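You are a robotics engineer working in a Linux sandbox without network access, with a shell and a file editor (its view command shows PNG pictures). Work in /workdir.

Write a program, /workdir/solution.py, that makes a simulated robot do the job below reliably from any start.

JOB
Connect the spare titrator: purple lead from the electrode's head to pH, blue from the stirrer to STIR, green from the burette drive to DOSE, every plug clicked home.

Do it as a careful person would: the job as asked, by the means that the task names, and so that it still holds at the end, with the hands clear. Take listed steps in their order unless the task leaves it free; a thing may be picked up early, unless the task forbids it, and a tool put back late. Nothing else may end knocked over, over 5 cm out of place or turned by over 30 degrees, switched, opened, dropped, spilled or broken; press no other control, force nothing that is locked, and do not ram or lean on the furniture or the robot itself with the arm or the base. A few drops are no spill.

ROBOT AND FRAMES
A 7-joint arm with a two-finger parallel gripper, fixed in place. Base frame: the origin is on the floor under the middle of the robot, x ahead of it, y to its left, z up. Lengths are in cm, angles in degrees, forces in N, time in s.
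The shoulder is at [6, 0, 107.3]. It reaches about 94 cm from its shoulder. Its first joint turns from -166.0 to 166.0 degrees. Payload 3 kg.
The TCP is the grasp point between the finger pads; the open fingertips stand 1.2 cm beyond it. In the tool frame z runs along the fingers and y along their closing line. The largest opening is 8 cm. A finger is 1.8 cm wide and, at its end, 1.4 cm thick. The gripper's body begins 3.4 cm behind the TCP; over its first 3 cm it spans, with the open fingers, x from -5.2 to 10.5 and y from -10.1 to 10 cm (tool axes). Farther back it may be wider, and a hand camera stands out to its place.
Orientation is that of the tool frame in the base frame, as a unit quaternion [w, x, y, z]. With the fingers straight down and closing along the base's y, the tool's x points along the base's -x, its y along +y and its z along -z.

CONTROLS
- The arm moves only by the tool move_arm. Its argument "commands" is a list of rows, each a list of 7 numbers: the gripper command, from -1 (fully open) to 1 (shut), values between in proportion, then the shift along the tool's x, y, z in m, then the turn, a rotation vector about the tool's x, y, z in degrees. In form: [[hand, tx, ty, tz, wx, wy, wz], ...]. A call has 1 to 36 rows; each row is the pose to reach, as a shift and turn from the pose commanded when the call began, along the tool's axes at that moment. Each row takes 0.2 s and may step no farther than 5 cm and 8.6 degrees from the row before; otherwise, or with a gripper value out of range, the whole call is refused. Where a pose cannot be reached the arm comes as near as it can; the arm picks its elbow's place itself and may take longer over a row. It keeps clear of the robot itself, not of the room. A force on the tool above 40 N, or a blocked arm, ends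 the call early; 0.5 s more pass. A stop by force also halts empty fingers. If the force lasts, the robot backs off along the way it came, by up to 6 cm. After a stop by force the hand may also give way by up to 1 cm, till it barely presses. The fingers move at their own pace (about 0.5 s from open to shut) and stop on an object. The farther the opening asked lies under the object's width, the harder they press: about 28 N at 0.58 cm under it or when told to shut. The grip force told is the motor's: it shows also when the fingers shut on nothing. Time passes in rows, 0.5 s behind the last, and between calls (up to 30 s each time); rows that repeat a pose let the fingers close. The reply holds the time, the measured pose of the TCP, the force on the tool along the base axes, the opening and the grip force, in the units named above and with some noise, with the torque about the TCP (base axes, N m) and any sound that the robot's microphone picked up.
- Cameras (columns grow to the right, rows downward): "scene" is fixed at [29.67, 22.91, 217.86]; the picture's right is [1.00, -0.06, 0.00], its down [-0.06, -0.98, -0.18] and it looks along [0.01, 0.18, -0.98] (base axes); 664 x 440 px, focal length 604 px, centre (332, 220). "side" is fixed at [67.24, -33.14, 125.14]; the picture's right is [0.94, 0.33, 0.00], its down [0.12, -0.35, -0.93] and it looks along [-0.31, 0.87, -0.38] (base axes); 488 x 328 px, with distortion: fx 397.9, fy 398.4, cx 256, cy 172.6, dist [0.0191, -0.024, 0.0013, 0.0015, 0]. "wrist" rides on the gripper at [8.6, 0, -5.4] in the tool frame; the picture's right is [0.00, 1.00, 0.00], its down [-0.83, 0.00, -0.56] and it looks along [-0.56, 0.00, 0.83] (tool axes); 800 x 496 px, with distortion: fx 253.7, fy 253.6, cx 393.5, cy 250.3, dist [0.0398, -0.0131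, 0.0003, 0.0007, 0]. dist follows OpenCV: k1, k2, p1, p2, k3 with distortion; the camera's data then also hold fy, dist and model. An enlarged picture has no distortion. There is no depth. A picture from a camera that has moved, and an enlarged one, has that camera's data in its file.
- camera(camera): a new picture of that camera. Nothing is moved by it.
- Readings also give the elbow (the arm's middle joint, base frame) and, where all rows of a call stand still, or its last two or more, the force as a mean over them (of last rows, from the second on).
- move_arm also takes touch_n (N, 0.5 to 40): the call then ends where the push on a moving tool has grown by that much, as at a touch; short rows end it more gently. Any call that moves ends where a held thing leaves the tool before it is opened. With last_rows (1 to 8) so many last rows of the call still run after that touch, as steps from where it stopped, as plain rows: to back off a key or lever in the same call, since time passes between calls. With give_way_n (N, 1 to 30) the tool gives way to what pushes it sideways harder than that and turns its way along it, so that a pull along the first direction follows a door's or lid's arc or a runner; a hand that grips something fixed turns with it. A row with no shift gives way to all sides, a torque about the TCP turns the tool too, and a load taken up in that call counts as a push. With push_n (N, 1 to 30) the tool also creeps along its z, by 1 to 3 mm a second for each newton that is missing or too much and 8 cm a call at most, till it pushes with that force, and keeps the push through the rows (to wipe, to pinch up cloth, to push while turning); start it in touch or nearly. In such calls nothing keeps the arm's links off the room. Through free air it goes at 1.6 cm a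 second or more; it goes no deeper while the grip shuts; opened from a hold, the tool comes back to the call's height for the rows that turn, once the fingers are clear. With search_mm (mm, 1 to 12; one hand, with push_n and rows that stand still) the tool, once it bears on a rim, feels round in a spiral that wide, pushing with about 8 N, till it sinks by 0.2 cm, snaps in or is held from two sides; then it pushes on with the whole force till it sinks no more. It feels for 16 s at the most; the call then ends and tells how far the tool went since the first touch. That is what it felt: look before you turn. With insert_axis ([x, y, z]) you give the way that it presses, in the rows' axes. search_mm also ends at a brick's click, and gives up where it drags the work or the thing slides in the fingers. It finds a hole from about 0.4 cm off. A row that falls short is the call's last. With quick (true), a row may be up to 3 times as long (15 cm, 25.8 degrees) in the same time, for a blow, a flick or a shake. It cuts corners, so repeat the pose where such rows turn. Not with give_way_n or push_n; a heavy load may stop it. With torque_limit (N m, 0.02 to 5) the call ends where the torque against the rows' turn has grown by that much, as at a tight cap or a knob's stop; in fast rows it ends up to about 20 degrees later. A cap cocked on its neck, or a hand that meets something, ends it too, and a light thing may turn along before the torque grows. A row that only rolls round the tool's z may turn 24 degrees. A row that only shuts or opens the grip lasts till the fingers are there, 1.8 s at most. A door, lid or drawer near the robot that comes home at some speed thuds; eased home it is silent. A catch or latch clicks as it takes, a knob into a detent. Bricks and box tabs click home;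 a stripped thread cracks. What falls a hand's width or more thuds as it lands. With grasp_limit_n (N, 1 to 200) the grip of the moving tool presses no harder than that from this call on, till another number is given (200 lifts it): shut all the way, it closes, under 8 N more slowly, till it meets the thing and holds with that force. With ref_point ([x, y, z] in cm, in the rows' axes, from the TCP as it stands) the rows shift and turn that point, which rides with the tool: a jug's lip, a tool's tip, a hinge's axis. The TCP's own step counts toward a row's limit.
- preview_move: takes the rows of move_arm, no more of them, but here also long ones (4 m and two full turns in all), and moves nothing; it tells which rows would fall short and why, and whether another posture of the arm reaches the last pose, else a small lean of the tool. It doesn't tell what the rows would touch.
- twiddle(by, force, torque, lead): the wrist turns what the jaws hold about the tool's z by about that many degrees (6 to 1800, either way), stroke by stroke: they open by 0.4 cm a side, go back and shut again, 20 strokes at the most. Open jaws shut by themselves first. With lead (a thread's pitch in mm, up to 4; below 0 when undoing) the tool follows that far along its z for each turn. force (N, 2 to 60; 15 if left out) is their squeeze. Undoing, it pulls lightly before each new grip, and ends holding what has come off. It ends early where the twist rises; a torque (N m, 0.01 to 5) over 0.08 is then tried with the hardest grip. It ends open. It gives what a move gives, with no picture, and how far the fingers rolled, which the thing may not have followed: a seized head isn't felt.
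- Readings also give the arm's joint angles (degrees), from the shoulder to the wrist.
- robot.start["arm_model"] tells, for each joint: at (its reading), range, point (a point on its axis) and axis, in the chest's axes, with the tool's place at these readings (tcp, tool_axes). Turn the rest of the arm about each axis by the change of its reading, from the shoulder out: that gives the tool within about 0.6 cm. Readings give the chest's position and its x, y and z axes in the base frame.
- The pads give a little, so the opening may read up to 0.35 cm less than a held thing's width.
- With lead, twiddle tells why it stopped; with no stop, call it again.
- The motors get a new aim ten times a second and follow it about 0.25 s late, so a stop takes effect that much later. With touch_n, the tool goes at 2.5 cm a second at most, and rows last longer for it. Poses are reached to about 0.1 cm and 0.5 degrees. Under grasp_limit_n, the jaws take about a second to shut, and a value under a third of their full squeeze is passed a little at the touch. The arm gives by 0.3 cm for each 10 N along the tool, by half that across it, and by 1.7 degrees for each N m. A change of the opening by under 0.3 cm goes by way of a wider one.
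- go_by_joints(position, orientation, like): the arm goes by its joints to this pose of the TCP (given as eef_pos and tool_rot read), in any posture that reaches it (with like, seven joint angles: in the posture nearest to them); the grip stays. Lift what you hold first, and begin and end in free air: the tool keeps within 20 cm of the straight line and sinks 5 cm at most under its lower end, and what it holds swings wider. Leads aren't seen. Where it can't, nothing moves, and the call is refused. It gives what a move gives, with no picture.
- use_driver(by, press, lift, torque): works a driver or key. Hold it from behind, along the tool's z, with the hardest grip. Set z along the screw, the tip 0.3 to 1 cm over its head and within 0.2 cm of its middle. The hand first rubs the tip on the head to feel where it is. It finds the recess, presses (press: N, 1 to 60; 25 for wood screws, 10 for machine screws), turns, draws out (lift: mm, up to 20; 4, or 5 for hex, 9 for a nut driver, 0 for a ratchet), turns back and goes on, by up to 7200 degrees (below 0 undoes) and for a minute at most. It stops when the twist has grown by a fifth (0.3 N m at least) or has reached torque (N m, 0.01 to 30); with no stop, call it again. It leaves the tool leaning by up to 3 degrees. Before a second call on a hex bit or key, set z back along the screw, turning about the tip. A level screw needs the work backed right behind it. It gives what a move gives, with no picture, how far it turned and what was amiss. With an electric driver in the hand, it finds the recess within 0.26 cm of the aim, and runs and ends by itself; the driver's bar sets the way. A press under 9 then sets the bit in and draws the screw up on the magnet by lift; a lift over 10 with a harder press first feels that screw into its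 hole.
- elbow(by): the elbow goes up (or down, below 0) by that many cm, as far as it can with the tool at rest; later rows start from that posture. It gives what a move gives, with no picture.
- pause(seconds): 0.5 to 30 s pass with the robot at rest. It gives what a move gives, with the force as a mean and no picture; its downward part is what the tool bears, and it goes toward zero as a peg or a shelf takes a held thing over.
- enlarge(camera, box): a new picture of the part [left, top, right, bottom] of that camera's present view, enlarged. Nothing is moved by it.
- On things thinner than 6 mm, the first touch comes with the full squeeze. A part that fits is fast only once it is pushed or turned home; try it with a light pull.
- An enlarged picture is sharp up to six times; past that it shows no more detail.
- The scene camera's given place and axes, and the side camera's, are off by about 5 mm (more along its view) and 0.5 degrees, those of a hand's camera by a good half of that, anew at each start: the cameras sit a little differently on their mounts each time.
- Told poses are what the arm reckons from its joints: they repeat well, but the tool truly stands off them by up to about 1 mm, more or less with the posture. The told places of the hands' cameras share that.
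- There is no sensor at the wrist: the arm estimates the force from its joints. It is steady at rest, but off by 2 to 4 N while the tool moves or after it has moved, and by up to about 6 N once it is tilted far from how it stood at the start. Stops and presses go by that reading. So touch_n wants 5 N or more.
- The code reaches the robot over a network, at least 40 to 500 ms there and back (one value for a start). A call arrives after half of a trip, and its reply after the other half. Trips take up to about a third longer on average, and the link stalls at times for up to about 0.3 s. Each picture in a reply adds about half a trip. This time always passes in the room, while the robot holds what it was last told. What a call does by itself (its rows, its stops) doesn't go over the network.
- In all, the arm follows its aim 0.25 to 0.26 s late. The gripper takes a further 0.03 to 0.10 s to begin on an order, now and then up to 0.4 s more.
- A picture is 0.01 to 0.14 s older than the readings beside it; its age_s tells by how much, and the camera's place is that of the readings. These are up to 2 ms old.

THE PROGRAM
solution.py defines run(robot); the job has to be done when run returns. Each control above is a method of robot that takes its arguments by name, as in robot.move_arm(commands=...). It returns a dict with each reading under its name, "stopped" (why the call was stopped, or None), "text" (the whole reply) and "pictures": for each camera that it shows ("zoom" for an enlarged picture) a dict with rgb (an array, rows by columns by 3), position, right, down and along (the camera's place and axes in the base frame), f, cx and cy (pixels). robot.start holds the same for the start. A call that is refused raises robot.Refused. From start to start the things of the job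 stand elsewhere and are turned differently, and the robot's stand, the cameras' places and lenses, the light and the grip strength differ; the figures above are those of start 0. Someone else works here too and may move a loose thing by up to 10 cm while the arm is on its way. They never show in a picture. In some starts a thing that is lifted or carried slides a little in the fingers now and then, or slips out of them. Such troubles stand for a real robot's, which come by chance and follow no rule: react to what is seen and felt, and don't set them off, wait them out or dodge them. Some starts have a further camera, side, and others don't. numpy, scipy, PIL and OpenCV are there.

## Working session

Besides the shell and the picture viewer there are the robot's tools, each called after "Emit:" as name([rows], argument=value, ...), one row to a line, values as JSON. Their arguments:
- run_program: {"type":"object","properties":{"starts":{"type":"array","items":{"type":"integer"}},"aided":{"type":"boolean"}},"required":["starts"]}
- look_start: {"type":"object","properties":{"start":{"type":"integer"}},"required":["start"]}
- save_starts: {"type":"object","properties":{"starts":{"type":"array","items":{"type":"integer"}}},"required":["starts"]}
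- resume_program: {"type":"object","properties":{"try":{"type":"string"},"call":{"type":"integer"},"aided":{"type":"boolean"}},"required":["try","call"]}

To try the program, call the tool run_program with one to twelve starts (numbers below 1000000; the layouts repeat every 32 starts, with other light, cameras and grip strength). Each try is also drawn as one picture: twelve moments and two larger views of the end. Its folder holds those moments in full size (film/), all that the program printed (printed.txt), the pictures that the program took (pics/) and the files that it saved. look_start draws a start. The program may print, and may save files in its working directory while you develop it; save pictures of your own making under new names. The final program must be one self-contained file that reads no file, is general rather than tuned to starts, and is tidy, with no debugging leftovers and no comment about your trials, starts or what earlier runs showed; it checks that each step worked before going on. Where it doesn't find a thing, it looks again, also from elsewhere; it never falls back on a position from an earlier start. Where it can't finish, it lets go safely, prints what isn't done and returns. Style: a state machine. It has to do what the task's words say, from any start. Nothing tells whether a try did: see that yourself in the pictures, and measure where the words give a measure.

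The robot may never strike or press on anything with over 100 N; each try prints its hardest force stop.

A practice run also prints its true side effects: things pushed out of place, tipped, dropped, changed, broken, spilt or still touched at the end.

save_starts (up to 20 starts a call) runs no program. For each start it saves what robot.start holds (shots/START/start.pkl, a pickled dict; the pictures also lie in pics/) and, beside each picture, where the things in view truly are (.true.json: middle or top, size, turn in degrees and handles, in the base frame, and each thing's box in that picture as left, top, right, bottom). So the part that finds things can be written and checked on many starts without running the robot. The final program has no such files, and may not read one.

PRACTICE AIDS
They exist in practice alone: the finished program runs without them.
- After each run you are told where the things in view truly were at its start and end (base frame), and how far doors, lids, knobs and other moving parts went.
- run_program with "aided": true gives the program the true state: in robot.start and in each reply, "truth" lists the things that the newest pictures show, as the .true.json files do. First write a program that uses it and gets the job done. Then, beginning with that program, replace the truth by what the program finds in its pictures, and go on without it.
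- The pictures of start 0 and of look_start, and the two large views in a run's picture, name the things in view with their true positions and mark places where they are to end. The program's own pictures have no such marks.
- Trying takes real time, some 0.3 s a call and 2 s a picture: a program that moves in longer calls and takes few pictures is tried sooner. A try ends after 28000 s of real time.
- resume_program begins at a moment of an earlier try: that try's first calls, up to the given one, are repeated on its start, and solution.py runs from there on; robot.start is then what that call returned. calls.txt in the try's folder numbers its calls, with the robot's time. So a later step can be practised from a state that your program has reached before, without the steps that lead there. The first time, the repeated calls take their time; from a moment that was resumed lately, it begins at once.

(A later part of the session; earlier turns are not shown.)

```bash
cd /workdir && cat src/10_base.py src/20_view.py src/70_arm.py
```

```text
"""Connects the titrator's three leads, working from the hand camera alone.

Lengths are in cm, angles in degrees, forces in N.
"""
import itertools
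from functools import cached_property, lru_cache

import cv2
import numpy as np
from scipy.optimize import least_squares
from scipy.spatial.transform import Rotation

UP = np.array([0.0, 0.0, 1.0])
HUES = {"purple": (265, 335), "blue": (195, 240), "green": (95, 160)}


# ---------------------------------------------------------------- geometry

def unit(vector):
    return np.asarray(vector, float) / np.linalg.norm(vector)


def wrap(angle):
    return (angle + 180.0) % 360.0 - 180.0


def rotation(vector):
    return Rotation.from_rotvec(vector, degrees=True).as_matrix()


def rotation_vector(matrix):
    return Rotation.from_matrix(matrix).as_rotvec(degrees=True)


def level_axes(heading, dip=0.0, roll=0.0):
    """Axes with x along a heading (dipping by dip), y to its left and z on top."""
    return Rotation.from_euler("ZYX", [heading, dip, roll], degrees=True).as_matrix()


def hand_axes(lean):
    """The tool's axes in those of a held plug: camera behind, hand leaning back by lean."""
    return rotation([0, 180 - lean, 0])


class Pose:
    """A place and three axes (the columns of R)."""

    def __init__(self, p, R=None):
        self.p = np.array(p, float)
        self.R = np.eye(3) if R is None else np.array(R, float)

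    def __call__(self, points):
        return np.asarray(points, float) @ self.R.T + self.p

    def __mul__(self, other):
        return Pose(self(other.p), self.R @ other.R)

    def inverse(self):
        return Pose(-self.p @ self.R, self.R.T)

    def local(self, points):
        return (np.asarray(points, float) - self.p) @ self.R

    def shifted(self, vector):
        return Pose(self.p + vector, self.R)

    def nudged(self, step):
        """Shifted by step[:3] and turned by step[3:], both in its own axes."""
        return self * Pose(step[:3], rotation(step[3:]))

    @property
    def heading(self):
        return float(np.degrees(np.arctan2(self.R[1, 0], self.R[0, 0])))

    @property
    def dip(self):
        return float(np.degrees(np.arcsin(-self.R[2, 0])))


# ---------------------------------------------------------------- pictures

class Optics:
    """What is learnt about the hand camera: its true seat on the mount and its colour cast."""

    def __init__(self):
        self.seat = np.zeros(6)
        self.gain = np.ones(3, np.float32)


class View:
    """A picture of the hand camera, with the pose and opening of the hand that took it."""

    def __init__(self, picture, tool, opening, optics):
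        self.raw, self.tool, self.opening, self.optics = picture["rgb"], tool, opening, optics
        axes = np.column_stack([picture["right"], picture["down"], picture["along"]])
        self.told = Pose(picture["position"], axes)
        self.focal = np.array([picture["f"], picture.get("fy", picture["f"])], float)
        self.centre = np.array([picture["cx"], picture["cy"]], float) - 0.5
        self.dist = np.array(picture.get("dist", np.zeros(5)), float)
        self.size = np.array(self.raw.shape[1::-1])

    @property
    def camera(self):
        return self.told.nudged(self.optics.seat)

    def project(self, points):
        """Pixels of base frame points; those behind the camera land far outside."""
        q = self.camera.local(points)
        x, y = (np.clip(q[..., i] / np.maximum(q[..., 2], 1e-3), -2.2, 2.2) for i in (0, 1))
        k1, k2, p1, p2, k3 = self.dist
        r2 = x * x + y * y
        s = np.minimum(r2, 4.0)
        radial = 1 + s * (k1 + s * (k2 + s * k3))
        bent = np.stack([x * radial + 2 * p1 * x * y + p2 * (r2 + 2 * x * x),
                         y * radial + 2 * p2 * x * y + p1 * (r2 + 2 * y * y)], axis=-1)
        return np.where(q[..., 2:] > 0.1, bent * self.focal + self.centre, -1e4)

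    def rays(self, pixels):
        flat = ((np.asarray(pixels, float) - self.centre) / self.focal).reshape(-1, 1, 2)
        flat = cv2.undistortPoints(flat, np.eye(3), self.dist).reshape(-1, 2)
        rays = np.column_stack([flat, np.ones(len(flat))]) @ self.camera.R.T
        return rays / np.linalg.norm(rays, axis=1, keepdims=True)

    def on_plane(self, pixels, point, normal=UP):
        rays, eye = self.rays(pixels), self.camera.p
        return eye + rays * (np.dot(point - eye, normal) / (rays @ normal))[:, None]

    def shows(self, pixels, border=2):
        return np.all((pixels >= border) & (pixels <= self.size - 1 - border), axis=-1)

    def scale(self, point):
        """Pixels to the cm at a point."""
        return self.focal[0] / max(self.camera.local(point)[2], 1.0)

    @cached_property
    def rgb(self):
        return cv2.GaussianBlur(self.raw.astype(np.float32), (0, 0), 0.7) * self.optics.gain

    @cached_property
    def dark(self):
        return -self.rgb.mean(axis=2)

    @cached_property
    def hsv(self):
        return cv2.cvtColor(self.rgb / 255, cv2.COLOR_RGB2HSV)

    @cached_property
    def masks(self):
        """For each lead, 1 where a pixel has its colour."""
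        hue, saturation, value = cv2.split(self.hsv)
        vivid = (saturation > 0.3) & (saturation * value > 0.05)
        return {colour: (vivid & (hue > low) & (hue < high)).astype(np.float32) for colour, (low, high) in HUES.items()}

    @cached_property
    def tints(self):
        """For each lead, how strongly a pixel leans toward its colour."""
        r, g, b = cv2.split(self.rgb)
        return {"purple": np.minimum(r, b) - g, "green": g - np.maximum(r, b), "blue": np.minimum(b - r, b + g - 2 * r)}

    def purity(self, colour):
        """From 0 to 1, how surely a pixel has a lead's colour, in light or shade."""
        share = self.tints[colour] / (12 - self.dark)
        return np.clip((share / max(np.percentile(share, 98), 0.3) - 0.08) / 0.35, 0, 1).astype(np.float32)


def sample(image, pixels):
    """The image's values at an array of pixels."""
    grid = np.asarray(pixels, np.float32)
    rows = grid.reshape(len(grid), -1, 2)
    values = cv2.remap(image, rows, None, cv2.INTER_LINEAR, borderMode=cv2.BORDER_REPLICATE)
    return values.reshape(grid.shape[:-1] + image.shape[2:])


class Outline:
    """Points on the edges of a model, each with its edge's direction and a point on the inner side."""

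    def __init__(self, points, tangents, inner):
        self.points, self.tangents = np.array(points, float), np.array(tangents, float)
        self.inner = np.broadcast_to(inner, self.points.shape).astype(float)

    @classmethod
    def of_segments(cls, segments, count):
        """From (start, end, inner point) triples."""
        share = ((np.arange(count) + 0.5) / count)[None, :, None]
        start, end, inner = np.array(segments, float).transpose(1, 0, 2)[:, :, None]
        points = start + share * (end - start)
        spread = lambda a: np.broadcast_to(a, points.shape).reshape(-1, 3)
        return cls(spread(points), spread(end - start), spread(inner))

    @classmethod
    def of_circle(cls, radius, count, x=0.0):
        """A circle round the model's x axis."""
        angle = np.linspace(0, 2 * np.pi, count, endpoint=False)
        rim = np.column_stack([0 * angle, np.cos(angle), np.sin(angle)])
        return cls(radius * rim + [x, 0, 0], np.cross([1, 0, 0], rim), [x, 0, 0])

    def __add__(self, other):
        return Outline(*(np.vstack([getattr(self, name), getattr(other, name)])
                         for name in ("points", "tangents", "inner")))

    def only(self, keep):
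        return Outline(self.points[keep], self.tangents[keep], self.inner[keep])

    def inside_out(self):
        return Outline(self.points, self.tangents, 1.1 * self.points - 0.1 * self.inner)

    def drawn(self, view, pose):
        """The points' pixels and the outward normals there."""
        pixels = view.project(pose(self.points))
        along = view.project(pose(self.points + 0.01 * self.tangents)) - pixels
        normals = along[:, ::-1] * [1, -1] / (np.linalg.norm(along, axis=1, keepdims=True) + 1e-9)
        outward = np.sum(normals * (pixels - view.project(pose(self.inner))), axis=1)
        return pixels, normals * np.where(outward < 0, -1, 1)[:, None]


class Match:
    """The steps down in a score image that lie within reach (pixels) of a model's outline."""

    def __init__(self, view, score, outline, pose, reach, least):
        pixels, normals = outline.drawn(view, pose)
        steps = np.arange(-reach - 1.5, reach + 1.51, 0.5)
        profile = sample(score, pixels[:, None] + steps[None, :, None] * normals[:, None])
        drop, steps = profile[:, :-4] - profile[:, 4:], steps[2:-2]
        best = 1 + np.argmax((drop * (1 - 0.4 * (steps / (reach + 1)) ** 2))[:, 1:-1], axis=1)
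        before, peak, after = (drop[np.arange(len(best)), best + i] for i in (-1, 0, 1))
        offset = steps[best] + np.clip(0.25 * (after - before) / (2 * peak - before - after + 1e-6), -0.5, 0.5)
        keep = (peak > least) & (peak >= np.maximum(before, after)) & view.shows(pixels)
        self.view, self.tried = view, len(pixels)
        self.points, self.normals = outline.points[keep], normals[keep]
        self.found = (pixels + offset[:, None] * normals)[keep]

    def misses(self, pose):
        return np.sum((self.view.project(pose(self.points)) - self.found) * self.normals, axis=1)

    def agreement(self, pose, within):
        """The share of the outline that lies on an edge of the picture."""
        return np.sum(np.abs(self.misses(pose)) < within) / max(self.tried, 1)


def solve(misses, start, prior):
    """Least squares that let stray edges go but keep to the prior (a function of the unknowns)."""
    def residuals(x):
        m = misses(x)
        return np.concatenate([np.sign(m) * np.sqrt(np.log1p(m * m)), prior(x)])
    return least_squares(residuals, start, x_scale="jac", max_nfev=25).x


# ---------------------------------------------------------------- the arm

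SHOULDER_X = 6.0


class Arm:
    """Moves the hand through poses and takes pictures with it."""

    def __init__(self, robot):
        self.robot, self.optics, self.asked_opening = robot, Optics(), 8.0
        self.sounds = ""
        self.note(robot.start)
        self.wide = View(robot.start["pictures"]["wrist"], self.tool, self.opening, self.optics)

    def note(self, reply):
        w, x, y, z = reply["tool_rot"]
        self.tool = Pose(reply["eef_pos"], Rotation.from_quat([x, y, z, w]).as_matrix())
        self.opening = reply["grip_width"]
        self.stopped = bool(reply.get("stopped"))
        self.sounds += str(reply.get("heard", ""))

    def heard(self, sound):
        """Whether a sound was heard since it was last asked for."""
        heard, self.sounds = sound in self.sounds, self.sounds.replace(sound, "")
        return heard

    def rows(self, poses):
        """The poses as rows of a call that begins where the hand is."""
        steps = [self.tool.inverse() * pose for pose in poses]
        grip = float(np.clip(1 - self.asked_opening / 4, -1, 1))
        return [[grip, *(step.p / 100).tolist(), *rotation_vector(step.R).tolist()] for step in steps]

    def move(self, *stations, step=4.6, turn=8.2, **options):
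        """Goes through the stations in straight lines; returns whether nothing stopped it."""
        path = []
        for last, station in zip((self.tool, *stations), stations):
            steps = max(np.linalg.norm(station.p - last.p) / step,
                        np.linalg.norm(rotation_vector(last.R.T @ station.R)) / turn)
            path += between(last, station, int(np.ceil(steps - 1e-3)))
        while path:
            count = 1
            while count < min(36, len(path)) and np.linalg.norm(rotation_vector(self.tool.R.T @ path[count].R)) < 165:
                count += 1
            self.note(self.robot.move_arm(commands=self.rows(path[:count]), **options))
            if self.stopped or np.linalg.norm(self.tool.p - path[count - 1].p) > 0.9:
                return False
            path = path[count:]
        return True

    def lower(self, goal):
        """Comes down on a pose from above, gently at the end; stops where the fingers touch something."""
        self.move(goal.shifted(1.2 * UP))
        self.move(goal, step=0.24, touch_n=8)

    def change_posture(self, goal, swivel):
        """Goes to a pose in free air with the wrist bent the way that leaves it most room."""
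        bearing = np.degrees(np.arctan2(goal.p[1], goal.p[0] - SHOULDER_X))
        roll = wrap(bearing - np.degrees(np.arctan2(-goal.R[0, 1], goal.R[1, 1])) + 45) - 45
        x, y, z, w = Rotation.from_matrix(goal.R).as_quat().tolist()
        self.note(self.robot.go_by_joints(position=goal.p.tolist(), orientation=[w, x, y, z],
                                          like=[bearing - swivel, -10, swivel, 140, 0, 50, roll]))

    def set_opening(self, opening):
        self.asked_opening = opening
        self.note(self.robot.move_arm(commands=self.rows([self.tool] * 2)))

    def press(self, goal, force, step):
        """Creeps toward a pose until the push has grown by force, and takes the load off; tells if it got there."""
        arrived = self.move(goal, step=step, touch_n=force)
        if arrived and np.linalg.norm(self.tool.p - goal.p) > 0.2:
            self.move(self.tool.shifted(self.tool.p - goal.p))
        return arrived

    def feel_in(self, direction, force, width):
        """Presses along a direction while feeling round (width in mm) for a hole."""
        self.note(self.robot.move_arm(commands=self.rows([self.tool] * 3), push_n=force, search_mm=width,
                                      insert_axis=(direction @ self.tool.R).tolist()))

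    def look(self):
        picture = self.robot.camera(camera="wrist")["pictures"]["wrist"]
        self.wide = View(picture, self.tool, self.opening, self.optics)
        return self.wide

    def zoom(self, points, margin):
        """An enlarged picture of the part of the present view that holds the points, with a margin in cm."""
        wide = self.wide
        points = wide.tool(self.tool.local(np.atleast_2d(points)))
        pixels = wide.project(points)
        half = np.ptp(pixels, axis=0) / 2 + margin * wide.scale(points[0])
        half = wide.size * np.clip(np.max(half / wide.size), 1 / 12, 0.45)
        middle = np.clip((pixels.min(axis=0) + pixels.max(axis=0)) / 2, half + 1, wide.size - half - 1)
        box = np.round(np.concatenate([middle - half, middle + half])).astype(int).tolist()
        picture = self.robot.enlarge(camera="wrist", box=box)["pictures"]["zoom"]
        return View(picture, self.tool, self.opening, self.optics)
```

```bash
cd /workdir && cat src/50_plugs.py; cat dev/mk.sh dev/trace.py dev/t_rake.py dev/dl.py
```

```text
# ---------------------------------------------------------------- plugs
# A plug's pose has its origin in the middle of the body's front face and x pointing along the pin.

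BODY_LENGTH, SLEEVE_LENGTH, CABLE_RADIUS = 3.0, 1.0, 0.2


def polygon(radius, corners, phase=0.0):
    angle = np.radians(phase) + np.arange(corners) * 2 * np.pi / corners
    return radius * np.column_stack([np.cos(angle), np.sin(angle)])


def section_at(x, section):
    return np.column_stack([np.full(len(section), x), section])


class Shape:
    """The build of one kind of plug; its body's edges are rounded by bevel."""

    def __init__(self, width, height, pin, section, bevel, rolls):
        self.width, self.height, self.pin, self.rolls = width, height, pin, rolls
        self.roll_spread = 2.0 if len(rolls) == 1 else 30.0
        inset = section * (1 - 2 * bevel / np.array([width, height]))
        self.corners = np.vstack([section_at(x, s) for depth, s in
                                  ((0, inset), (0.3 * bevel, 0.3 * inset + 0.7 * section), (bevel, section))
                                  for x in (-depth, depth - BODY_LENGTH)])


def rounded_box(width, height, radius):
    arc = polygon(radius, 16, 11.25)
    return arc + np.sign(arc) * [width / 2 - radius, height / 2 - radius]


OCTAGON = polygon(0.7, 8, 22.5)
SHAPES = {"purple": Shape(1.293, 1.293, 1.0, OCTAGON, 0.04, (0, -11, 11, 22)),
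          "blue": Shape(1.293, 1.293, 1.4, OCTAGON, 0.04, (0, -11, 11, 22)),
          "green": Shape(1.7, 1.3, 0.9, rounded_box(1.7, 1.3, 0.15), 0.15, (0,))}
BODY_MIDDLE, BODY_REAR = np.array([-BODY_LENGTH / 2, 0, 0]), np.array([-BODY_LENGTH, 0, 0])
PLUG_ENDS = np.array([[1.0, 0, 0], [-BODY_LENGTH - SLEEVE_LENGTH, 0, 0]])
ABOVE_NOSE = np.array([[0, y, z] for y in (-0.3, 0, 0.3) for z in (0.85, 1.0, 1.15, 1.3)])
SLEEVE = np.vstack([section_at(-BODY_LENGTH, polygon(0.42, 10)),
                    section_at(-BODY_LENGTH - SLEEVE_LENGTH, polygon(0.28, 10))])


def hull(pixels):
    """The indices of the pixels' convex hull, in order."""
    return cv2.convexHull(pixels.astype(np.float32), returnPoints=False).ravel()


def depth_inside(pixels, shape):
    """How deep each pixel lies in the convex hull of a shape's pixels (below 0 outside)."""
    contour = shape[hull(shape)].astype(np.float32)
    return np.array([cv2.pointPolygonTest(contour, (float(u), float(v)), True) for u, v in pixels])


def silhouette(view, pose, corners, count):
    """The outline of a convex body as a view sees it."""
    pixels = view.project(pose(corners))
    order = hull(pixels)
    order = np.append(order, order[0])
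    length = np.concatenate([[0], np.cumsum(np.linalg.norm(np.diff(pixels[order], axis=0), axis=1) + 1e-9)])
    at = (np.arange(count) + 0.5) / count * length[-1]
    i = np.searchsorted(length, at) - 1
    start, tangents = corners[order[i]], corners[order[i + 1]] - corners[order[i]]
    share = (at - length[i]) / (length[i + 1] - length[i])
    return Outline(start + share[:, None] * tangents, tangents, corners.mean(axis=0))


def match_body(view, colour, pose, reach):
    """Matches a plug's silhouette, leaving out what its own sleeve hides. The reach is in cm."""
    outline = silhouette(view, pose, SHAPES[colour].corners, 56)
    if pose.local(view.camera.p)[0] < -BODY_LENGTH:
        hidden = depth_inside(view.project(pose(outline.points)), view.project(pose(SLEEVE))) > -1
        outline = outline.only(~hidden)
    return Match(view, view.tints[colour], outline, pose, max(1.5, reach * view.scale(pose.p)), 4)


def fit_plug(views, colour, guess, pivot, spread, reaches):
    """Fits a plug within a spread of a guess: shifts, and turns about a pivot.

    Returns its pose and for each view the share of its outline that was seen there.
    """
    placed = lambda x: (guess * Pose(pivot)).nudged(x) * Pose(-pivot)
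    x = np.zeros(6)
    for reach in reaches:
        matches = [match_body(view, colour, placed(x), reach) for view in views]
        blurs = [max(0.5, 0.25 * reach * view.scale(guess.p)) for view in views]
        x = solve(lambda x: np.concatenate([m.misses(placed(x)) / b for m, b in zip(matches, blurs)]),
                  x, lambda x: x / np.array(spread))
    pose = placed(x)
    return pose, [m.agreement(pose, max(1.0, 0.06 * m.view.scale(pose.p))) for m in matches]


def fit_lying_plug(views, colour, guess):
    """Fits a plug on the bench. One view can't tell its height and dip, which then stay as guessed."""
    shape = SHAPES[colour]
    spread = (2, 2, 0.02, 3, 0.5, 40) if len(views) == 1 else (2, 2, 0.2, shape.roll_spread, 3, 40)
    fits = [fit_plug(views, colour, guess.nudged([0, 0, 0, roll, 0, 0]), BODY_MIDDLE, spread, (0.6, 0.4, 0.25, 0.15, 0.1))
            for roll in (shape.rolls if len(views) > 1 else [0])]
    pose, seen = max(fits, key=lambda fit: sum(fit[1]))
    return Pose(pose.p, level_axes(pose.heading, pose.dip)), min(seen)


def fit_raised_plug(views, colour, guess):
    """Fits a plug that other leads hold off the bench, somewhere on the first view's ray through the guess."""
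    middle = guess * Pose(BODY_MIDDLE)
    ray = views[0].camera.p - middle.p
    starts = [middle.shifted(lift * ray / ray[2]) * Pose([0, 0, 0], level_axes(0, dip)) * Pose(-BODY_MIDDLE)
              for lift, dip in itertools.product((0.7, 1.5, 2.3, 3.1, 4.0, 5.0), (-20, 0, 20))]
    fits = [fit_plug(views, colour, start, BODY_MIDDLE, (1, 1, 1, 20, 15, 20), (0.5, 0.3, 0.15, 0.1)) for start in starts]
    pose, seen = max(fits, key=lambda fit: min(fit[1]))
    return Pose(pose.p, level_axes(pose.heading, pose.dip)), min(seen)


def lies_covered(view, colour, plug):
    """Whether another lead lies on a plug where the fingers are to hold it."""
    half = SHAPES[colour].width / 2 - 0.15
    top = view.project(plug([[x, y, 0.9] for x in np.linspace(-3.4, -1.4, 15) for y in np.linspace(-half, half, 9)]))
    return sum(sample(view.masks[other], top).mean() for other in HUES if other != colour) > 0.08


def fit_seated_plug(view, colour, mouth):
    """The pose of a plug that sticks in a socket, or None where none is seen."""
    fits = [fit_plug([view], colour, mouth * Pose([-gap, 0, 0]), np.zeros(3), (1, 0.04, 0.04, 12, 2, 3),
                     (0.4, 0.25, 0.15, 0.1)) for gap in (0.0, 0.5, 1.0)]
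    pose, (seen,) = max(fits, key=lambda fit: fit[1])
    return pose if seen > 0.5 else None


def fit_held_plug(view, colour, guess):
    """The pose of the plug between the fingers, seen from behind, or None where it isn't seen."""
    shape, tint, rear = SHAPES[colour], view.purity(colour), guess * Pose(BODY_REAR)
    placed = lambda x: rear.nudged(x) * Pose(-BODY_REAR)
    marks = (Outline.of_circle(0.41, 24, -BODY_LENGTH).inside_out()
             + Outline.of_circle(CABLE_RADIUS, 16, -BODY_LENGTH - SLEEVE_LENGTH))
    outline = lambda pose: silhouette(view, pose, shape.corners, 64) + marks

    slides = np.array(list(itertools.product(np.arange(-0.9, 0.91, 0.3), [0], np.arange(-0.9, 0.91, 0.04))))
    steps, best = np.array([0.05, 0.15]) * view.scale(rear.p), -np.inf
    for roll, pitch in itertools.product(shape.rolls, range(-30, 21, 2)):
        pose = placed(np.array([0, 0, 0, roll, pitch, 0.0]))
        edges = outline(pose)
        _, normals = edges.drawn(view, pose)
        pixels = view.project(pose(edges.points)[None] + (slides @ rear.R.T)[:, None])
        above = placed(np.array([0, 0, 0, 0, pitch, 0.0]))(ABOVE_NOSE)
        drop = np.mean([sample(tint, pixels - s * normals) - sample(tint, pixels + s * normals) for s in steps], axis=0)
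        beyond = np.clip(2 * sample(tint, view.project(above[None] + (slides @ rear.R.T)[:, None])) - 0.5, 0, 1)
        contrast = (drop.mean(axis=1) - 0.25 * beyond.mean(axis=1)
                    - 0.002 * abs(pitch) - 0.04 * np.linalg.norm(slides, axis=1))
        if contrast.max() > best:
            best, x = contrast.max(), np.array([*slides[np.argmax(contrast)], roll, pitch, 0])

    spread = np.array([0.4, 0.1, 0.5, shape.roll_spread, 8.0, 0.3])
    for reach in (0.12, 0.08, 0.05, 0.03):
        pixels = reach * view.scale(rear.p)
        match = Match(view, tint, outline(placed(x)), placed(x), pixels, 0.06)
        x = solve(lambda x: match.misses(placed(x)) / (0.3 * pixels), x, lambda x: x / spread)
    seen = match.agreement(placed(x), 0.025 * view.scale(rear.p))
    return placed(x) * Pose([0, 0, 0], rotation([-x[3], 0, 0])) if seen > 0.5 else None


def tail_evidence(view, colour, pose):
    """How much what lies behind a plug's body looks like a dark sleeve and a cable (0 to 2)."""
    behind = lambda steps, sides: pose([[-BODY_LENGTH - s, y, 0.15] for s in steps for y in sides])
    beside = view.project(pose([[x, y, -0.7] for x in (-4, -2, 0) for y in (-1.8, 1.8)]))
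    around = np.percentile(-sample(view.dark, beside), 60)
    sleeve = view.project(behind((0.4, 0.6, 0.8), (-0.1, 0.1)))
    dark = (-sample(view.dark, sleeve) < 0.62 * around) & (sample(view.tints[colour], sleeve) < 0.12 * around)
    cable = view.project(behind((1.4, 1.8, 2.2), np.arange(-0.6, 0.61, 0.15)))
    coloured = sample(view.masks[colour], cable).reshape(3, -1).max(axis=1)
    return dark.mean() + coloured.mean()


def turned_round(pose):
    return pose * Pose(BODY_REAR, level_axes(180))


# ---------------------------------------------------------------- the electrode

HEAD_RADIUS, HEAD_LENGTH = 0.85, 2.33
HEAD = np.vstack([section_at(x, polygon(HEAD_RADIUS, 24)) for x in (0, HEAD_LENGTH)])


def find_head(view, stirrer):
    """The pose of the socket in the electrode's head, which stands over the stirrer, or None."""
    count, _, stats, middles = cv2.connectedComponentsWithStats(view.masks["purple"].astype(np.uint8))
    for label in range(1, count):
        middle = view.on_plane([middles[label]], stirrer([5.5, 0, 0]), stirrer.R[:, 0])[0]
        _, side, height = stirrer.local(middle)
        head = Pose(middle + HEAD_LENGTH / 2 * UP, level_axes(stirrer.heading + 180, 90))
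        drawn = view.project(head(HEAD)).astype(np.float32)
        share = stats[label, cv2.CC_STAT_AREA] / max(cv2.contourArea(drawn[hull(drawn)]), 1)
        if abs(side) < 4 and 6 < height < 20 and 0.55 < share < 1.6:
            return head
    return None


def fit_head(views, head):
    """Fits the electrode's head to views from different sides; None where they don't agree."""
    x = np.zeros(3)
    for reach in (1.0, 0.6, 0.3, 0.15, 0.1):
        pose = head * Pose(x)
        matches = [Match(view, view.tints["purple"], silhouette(view, pose, HEAD, 64), pose,
                         reach * view.scale(head.p), 3) for view in views]
        x = solve(lambda x: np.concatenate([m.misses(head * Pose(x)) / (0.25 * reach * m.view.scale(head.p))
                                            for m in matches]), x, lambda x: x / 3)
    head = head * Pose(x)
    return head if all(m.agreement(head, 0.08 * m.view.scale(head.p)) > 0.55 for m in matches) else None


def refit_socket(view, socket):
    """A socket's pose, shifted to where an enlarged view shows its rim."""
    placed = lambda x: socket.pose * Pose(x)
    rim = silhouette(view, socket.pose, HEAD, 64) if socket.upright else RING
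    x, scale = np.zeros(3), view.scale(socket.pose.p)
    for reach in (0.35, 0.15, 0.08):
        match = Match(view, view.tints[socket.colour], rim, placed(x), reach * scale, 2)
        x = solve(lambda x: match.misses(placed(x)) / (0.3 * reach * scale), x, lambda x: x / [0.07, 0.15, 0.15])
    return placed(x) if match.agreement(placed(x), max(1.5, 0.04 * scale)) > 0.4 else socket.pose


#!/bin/bash
# usage: mk.sh ['extra python']
cd /workdir; cat src/[1-8]*.py dev/trace.py > solution.py; echo "$1" >> solution.py; python3 -m py_compile solution.py && date


# ======== development harness
import re,pickle,sys,types,time as _time
LOG=[]; CALLS=[0]; STATE=['']; JOB=[None]
View.__getstate__=lambda s:{k:v for k,v in s.__dict__.items() if k not in('rgb','dark','hsv','masks','tints')}
Arm.__getstate__=lambda s:{k:v for k,v in s.__dict__.items() if k not in('robot',)}
Chart.__getstate__=lambda s:{'frame':s.frame}
Chart.__setstate__=lambda s,d:s.__init__(d['frame'])
def B(p):
    b=JOB[0].bench; q=b.frame.local(p.p); return 'u%.2f v%.2f z%.2f h%.0f'%(q[1],-q[0],q[2],b.heading(p))
class Spy:
    def __init__(s,r): s.r=r; s.start=r.start; s.Refused=r.Refused
    def __getattr__(s,n):
        def f(**k):
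            CALLS[0]+=1
            r=getattr(s.r,n)(**k)
            if 'eef_pos' in r and JOB[0].bench and n not in('camera','enlarge'):
                w,x,y,z=r['tool_rot']; t=Pose(r['eef_pos'],Rotation.from_quat([x,y,z,w]).as_matrix())
                print('   #%d t%.0f'%(CALLS[0],r['clock']),n[:4],len(k.get('commands',[])),B(t),'F',(np.array(r['ft_force'])@JOB[0].bench.frame.R).round(0).astype(int).tolist(),'w',r['grip_width'],np.round(r['joint angles']).astype(int).tolist(),r.get('heard',''),(r['stopped'] or '')[:(400 if 'limit' in (r['stopped'] or '') else 60)],r.get('the tool went since the first touch',''),file=FULL)
                if r['stopped'] and 'push_n' not in k: NOTES.append('#%d %s'%(CALLS[0],'touch' if 'as was asked' in r['stopped'] else re.sub(r'in row \d+: |the force on the tool passed its | \(the read.*','',r['stopped'][8:80])))
                if any('out of reach' in x for x in r): NOTES.append('#%d short'%CALLS[0])
                if n=='go_by_joints': NOTES.append('JOINTS')
                if 'push_n' in k: NOTES.append('feel')
                if r.get('heard'): NOTES.append(str(r['heard']))
            return r
        return f
NOTES=[]
def _keep(f):
    def g(s,*a):
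        v=f(s,*a); LOG.append((f'{STATE[0]}#{CALLS[0]}',v.raw,v.told.p,v.told.R,v.focal,v.centre,v.dist,v.tool.p,v.tool.R,v.opening)); return v
    return g
Arm.look=_keep(Arm.look); Arm.zoom=_keep(Arm.zoom)
def _tell(name,fmt):
    f=globals()[name]
    def g(*a):
        r=f(*a)
        try: t=fmt(r,*a)
        except Exception as e: t=repr(e)
        if t: print('    ',name,t,file=FULL)
        return r
    globals()[name]=g
def _rel(a,b):
    d=a.inverse()*b; return '%s %s'%(d.p.round(2).tolist(),rotation_vector(d.R).round(1).tolist())
_tell('fit_lying_plug',lambda r,v,c,g:'' if v[0].dist.any() else f'{B(r[0])} dip {np.degrees(-r[0].R[2,0]):.1f} seen {r[1]:.2f}')
_tell('fit_held_plug',lambda r,v,c,g:_rel(g,r) if r else 'NONE')
_tell('refit_socket',lambda r,v,s:_rel(s.pose,r) if r is not s.pose else 'KEPT')
_tell('fit_seated_plug',lambda r,v,c,s:c+' '+(_rel(s,r) if r else 'NONE'))
_tell('fit_raised_plug',lambda r,v,c,g:f'{B(r[0])} dip {r[0].dip:.1f} seen {r[1]:.2f}')
_tell('lies_covered',lambda r,*a:r and 'COVERED')
_tell('plan_spot',lambda r,b,v,p,*a:f'{p.colour} {B(p.pose)} -> {r and B(r)}')
_tell('plan_rake',lambda r,b,v,p,*a:f'plug {B(p.pose)} -> '+(f'op {r[0]} {B(r[1])} => {B(r[2])}' if r else 'NONE'))
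def run(robot):
    global FULL
    _m=types.ModuleType(__name__); _m.__dict__.update(globals()); sys.modules[__name__]=_m
    FULL=open('trace.txt','w'); spy=Spy(robot); line=[]
    if RESUME:
        f,n=RESUME; job,name=pickle.load(open(f'/workdir/runs/{f}/states.pkl','rb'))[n]; job=pickle.loads(job); job.arm.robot=spy; job.arm.note(robot.start); state=getattr(job,name); CALLS[0]=int(n)
    else: job=Job(spy); state=job.search
    JOB[0]=job; states={}; t0=_time.process_time()
    try:
        while state and len(line)<MAXSTEPS and not STOP(job,state.__name__):
            n=STATE[0]=state.__name__
            if n in('choose','locate','carry','inspect','measure','rake','check','aim','lay_down') and CALLS[0] not in states: states[CALLS[0]]=(pickle.dumps(job),n)
            print(f'{n} @{CALLS[0]}',job.socket.name if job.socket else '',job.plug.colour+' '+B(job.plug.pose) if n in('measure','rake') else '',file=FULL); FULL.flush()
            c=CALLS[0]; state=state()
            line.append((n[:3] if n!='choose' else '\n'+job.socket.name[-4:] if state==job.locate else '')+(f'{job.plug.colour[0]}@{c}' if n in('rake','put_down','regrip','lay_down') else f'@{c}' if (n=='choose' and state==job.locate) else '')+('('+';'.join(NOTES)+')' if NOTES else '')); NOTES.clear()
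    finally:
        t=re.sub(r' +',' ',' '.join(line).replace('\n','| ')); t=re.sub(r'ins\((#\d+ touch;)?snap\)','INS',t).replace('loc mea gra car aim INS rel che','OK').replace('loc mea gra lay','mv').replace('ins che che che che che che ins fin','END').replace('sea sur','').replace('loc rak','rak'); print(t,end=' '); print('cpu %.0f'%(_time.process_time()-t0),'plugged',[int(s.plugged) for s in job.bench.sockets] if job.bench else None)
        states[CALLS[0]]=(pickle.dumps(job),state.__name__ if state else 'finish')
        FULL.close(); pickle.dump((LOG,),open('log.pkl','wb')); pickle.dump(states,open('states.pkl','wb'))
RESUME=None; MAXSTEPS=220; STOP=lambda job,n:False
exec(open('dev/dl.py').read())
# usage: t_rake.py run:call[:socket index] ...   what locate decides on the picture taken at that call
ims=[]
for arg in sys.argv[1:]:
    r,c,*k=arg.split(':'); c=int(c); d=glob.glob(f'runs/{r}')[0]; S=pickle.load(open(d+'/states.pkl','rb')); L=pickle.load(open(d+'/log.pkl','rb'))[0]
    job=pickle.loads(S[max(k for k in S if k<=c)][0]); b=job.bench
    if not hasattr(b,'inland'): b.inland=cv2.distanceTransform(b.top.astype(np.uint8), cv2.DIST_L2, 3) * b.chart.CELL + 0.2
    v=[mkview(e,job.arm.optics) for e in L if e[0].startswith('locate') and int(e[0].split('#')[1])<=c][-1]
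    job.go_to_lookout=lambda *a:0; job.arm.look=lambda:v
    job.socket=b.sockets[int(k[0])] if k else job.socket or b.sockets[0]; job.socket.tries=0
    t=time.time(); st=job.locate().__name__; t=time.time()-t; im=bgr(v,1.3)
    def B(p): q=b.frame.local(p.p); return 'u%.1f v%.1f h%.0f'%(q[1],-q[0],b.heading(p))
    P=lambda pts,col,r=1:dots(im,v.project(np.array(pts)),col,1.3,r)
    txt=''
    if st=='rake':
        s=job.stroke(); txt=f'op {s[0]} {B(s[1])} => {B(s[2])}'
        for side in(-1,1): P([q([0.6,side*(s[0]/2+.7),1.2]) for q in [s[1]]+between(s[1],s[2],14)],(0,0,255),2)
    elif st=='measure':
        g=job.grip(0.3,b.cables(v,job.plug)); txt=f'grip {B(g.pose)} z{g.pose.p[2]-74:.2f} op {g.opening:.1f}'+(f' spot {B(job.spot)}' if job.spot else '')
        P(g.pose([[x,s*(g.opening/2+y),1.2] for x in(-.8,.8) for y in(0,1.4) for s in(-1,1)]),(0,0,255))
        if job.spot: P(job.spot([[x,0,0] for x in np.arange(-3,1,.3)]),(0,255,255),2)
    print(arg,st,job.plug and job.plug.colour,job.plug and B(job.plug.pose),txt,'%.1fs'%t)
    ims.append(np.ascontiguousarray(im[::-1,::-1][280:600,150:900]))
sheet([cv2.resize(i,None,fx=.66,fy=.66,interpolation=cv2.INTER_AREA) for i in ims],3)
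import glob,pickle,sys,types,json,time
exec(''.join(open(f).read() for f in sorted(glob.glob('/workdir/src/[1-8]*.py'))))
Chart.__setstate__=lambda s,d:s.__init__(d['frame'])
_m=types.ModuleType('<run_path>'); _m.__dict__.update(globals()); sys.modules['<run_path>']=_m
def mkview(e,o):
    v=View.__new__(View); v.tag,v.raw,p,R,v.focal,v.centre,v.dist,tp,tR,v.opening=e[:10]
    v.told=Pose(p,R); v.tool=Pose(tp,tR); v.optics=o; v.size=np.array(v.raw.shape[1::-1]); return v
def load(f):
    L=pickle.load(open(f,'rb')); o=Optics(); V=[mkview(e,o) for e in L[0]]; return V,o,L[1:]
def loadrun(d,call=None):
    d=glob.glob(f'/workdir/runs/{d}*')[0]
    S=pickle.load(open(d+'/states.pkl','rb')); job=pickle.loads(S[call or max(S)][0])
    return job,[mkview(e,job.arm.optics) for e in pickle.load(open(d+'/log.pkl','rb'))[0]]
def dots(im,px,c=(0,0,255),k=1,r=1):
    for u in np.atleast_2d(px):
        if abs(u).max()<5000: cv2.circle(im,tuple(np.round(((u+.5)*k-.5)*8).astype(int).tolist()),r*8,c,-1,cv2.LINE_AA,3)
def bgr(v,k=1): return cv2.resize(np.ascontiguousarray(v.raw[:,:,::-1]),None,fx=k,fy=k,interpolation=cv2.INTER_CUBIC)
def sheet(ims,cols,f='view/a.png'):
    H=max(i.shape[0] for i in ims);W=max(i.shape[1] for i in ims)
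    ims=[np.pad(i,((0,H-i.shape[0]),(0,W-i.shape[1]),(0,0))) for i in ims]
    while len(ims)%cols: ims.append(np.zeros_like(ims[0]))
    cv2.imwrite(f,np.vstack([np.hstack(ims[i:i+cols]) for i in range(0,len(ims),cols)]))
```

```bash
cd /workdir && python3 - <<'E'
import re
s=open('dev/t_rake.py').read()
s=s.replace("b=job.bench\n","b=job.bench; job.__dict__.pop('others',None); job.spot=None; job.plug=None; job.raked=[]\n",1)
open('dev/t_rake.py','w').write(s)
E
ls runs | grep 021; python3 dev/t_rake.py $(for s in 1 2 3 4 5 6 7 8 10 11 12 13; do echo 021_start$s:17; done) 021_start13:24 021_start4:38 021_start4:204:0
```

```text
021_start1
021_start10
021_start11
021_start12
021_start13
021_start2
021_start3
021_start4
021_start5
021_start6
021_start7
021_start8
021_start1:17 measure purple u-30.5 v7.9 h-85 grip u-28.8 v8.0 h-45 z1.59 op 3.8 spot u-30.4 v10.5 h-69 0.6s
021_start2:17 measure blue u-15.8 v20.9 h-135 grip u-14.6 v19.7 h-120 z1.82 op 2.4 spot u-16.2 v14.8 h-90 0.5s
021_start3:17 measure purple u-30.6 v6.7 h-80 grip u-28.9 v7.0 h-32 z1.44 op 4.5 spot u-29.5 v10.5 h-69 0.5s
021_start4:17 measure purple u-28.3 v8.5 h-96 grip u-26.6 v8.3 h-48 z1.50 op 4.5 spot u-23.3 v12.1 h-79 0.5s
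021_start5:17 rake purple u-17.8 v4.7 h-92 op 0.0 u-9.8 v3.2 h0 => u-9.8 v8.2 h0 0.7s
021_start6:17 measure purple u-28.9 v6.9 h-89 grip u-27.2 v6.9 h-34 z1.48 op 5.4 spot u-28.8 v10.3 h-68 0.5s
021_start7:17 locate purple u-27.8 v2.2 h-89  3.4s
021_start8:17 measure purple u-25.8 v12.0 h-94 grip u-23.2 v11.9 h-94 z1.54 op 1.9 0.3s
021_start10:17 rake purple u-29.7 v5.7 h-89 op 0.0 u-21.7 v4.6 h0 => u-21.7 v9.6 h0 0.9s
021_start11:17 rake purple u-29.6 v6.5 h-94 op 0.0 u-21.6 v4.6 h0 => u-21.6 v8.6 h0 0.7s
021_start12:17 measure purple u-30.7 v11.9 h-96 grip u-28.1 v11.6 h-96 z1.50 op 1.9 0.3s
021_start13:17 measure blue u-13.5 v10.3 h-81 grip u-11.8 v10.6 h-81 z1.45 op 1.9 spot u-13.5 v16.3 h-81 0.6s
021_start13:24 measure purple u-16.6 v14.0 h-90 grip u-14.9 v14.0 h-42 z1.76 op 4.5 spot u-16.5 v10.5 h-69 0.6s
021_start4:38 rake green u-28.1 v13.3 h-82 op 7.6 u-19.8 v13.9 h15 => u-19.8 v15.9 h15 0.9s
021_start4:204:0 rake purple u-7.4 v7.7 h-113 op 3.0 u-0.7 v5.5 h15 => u-0.7 v13.5 h15 0.5s
```

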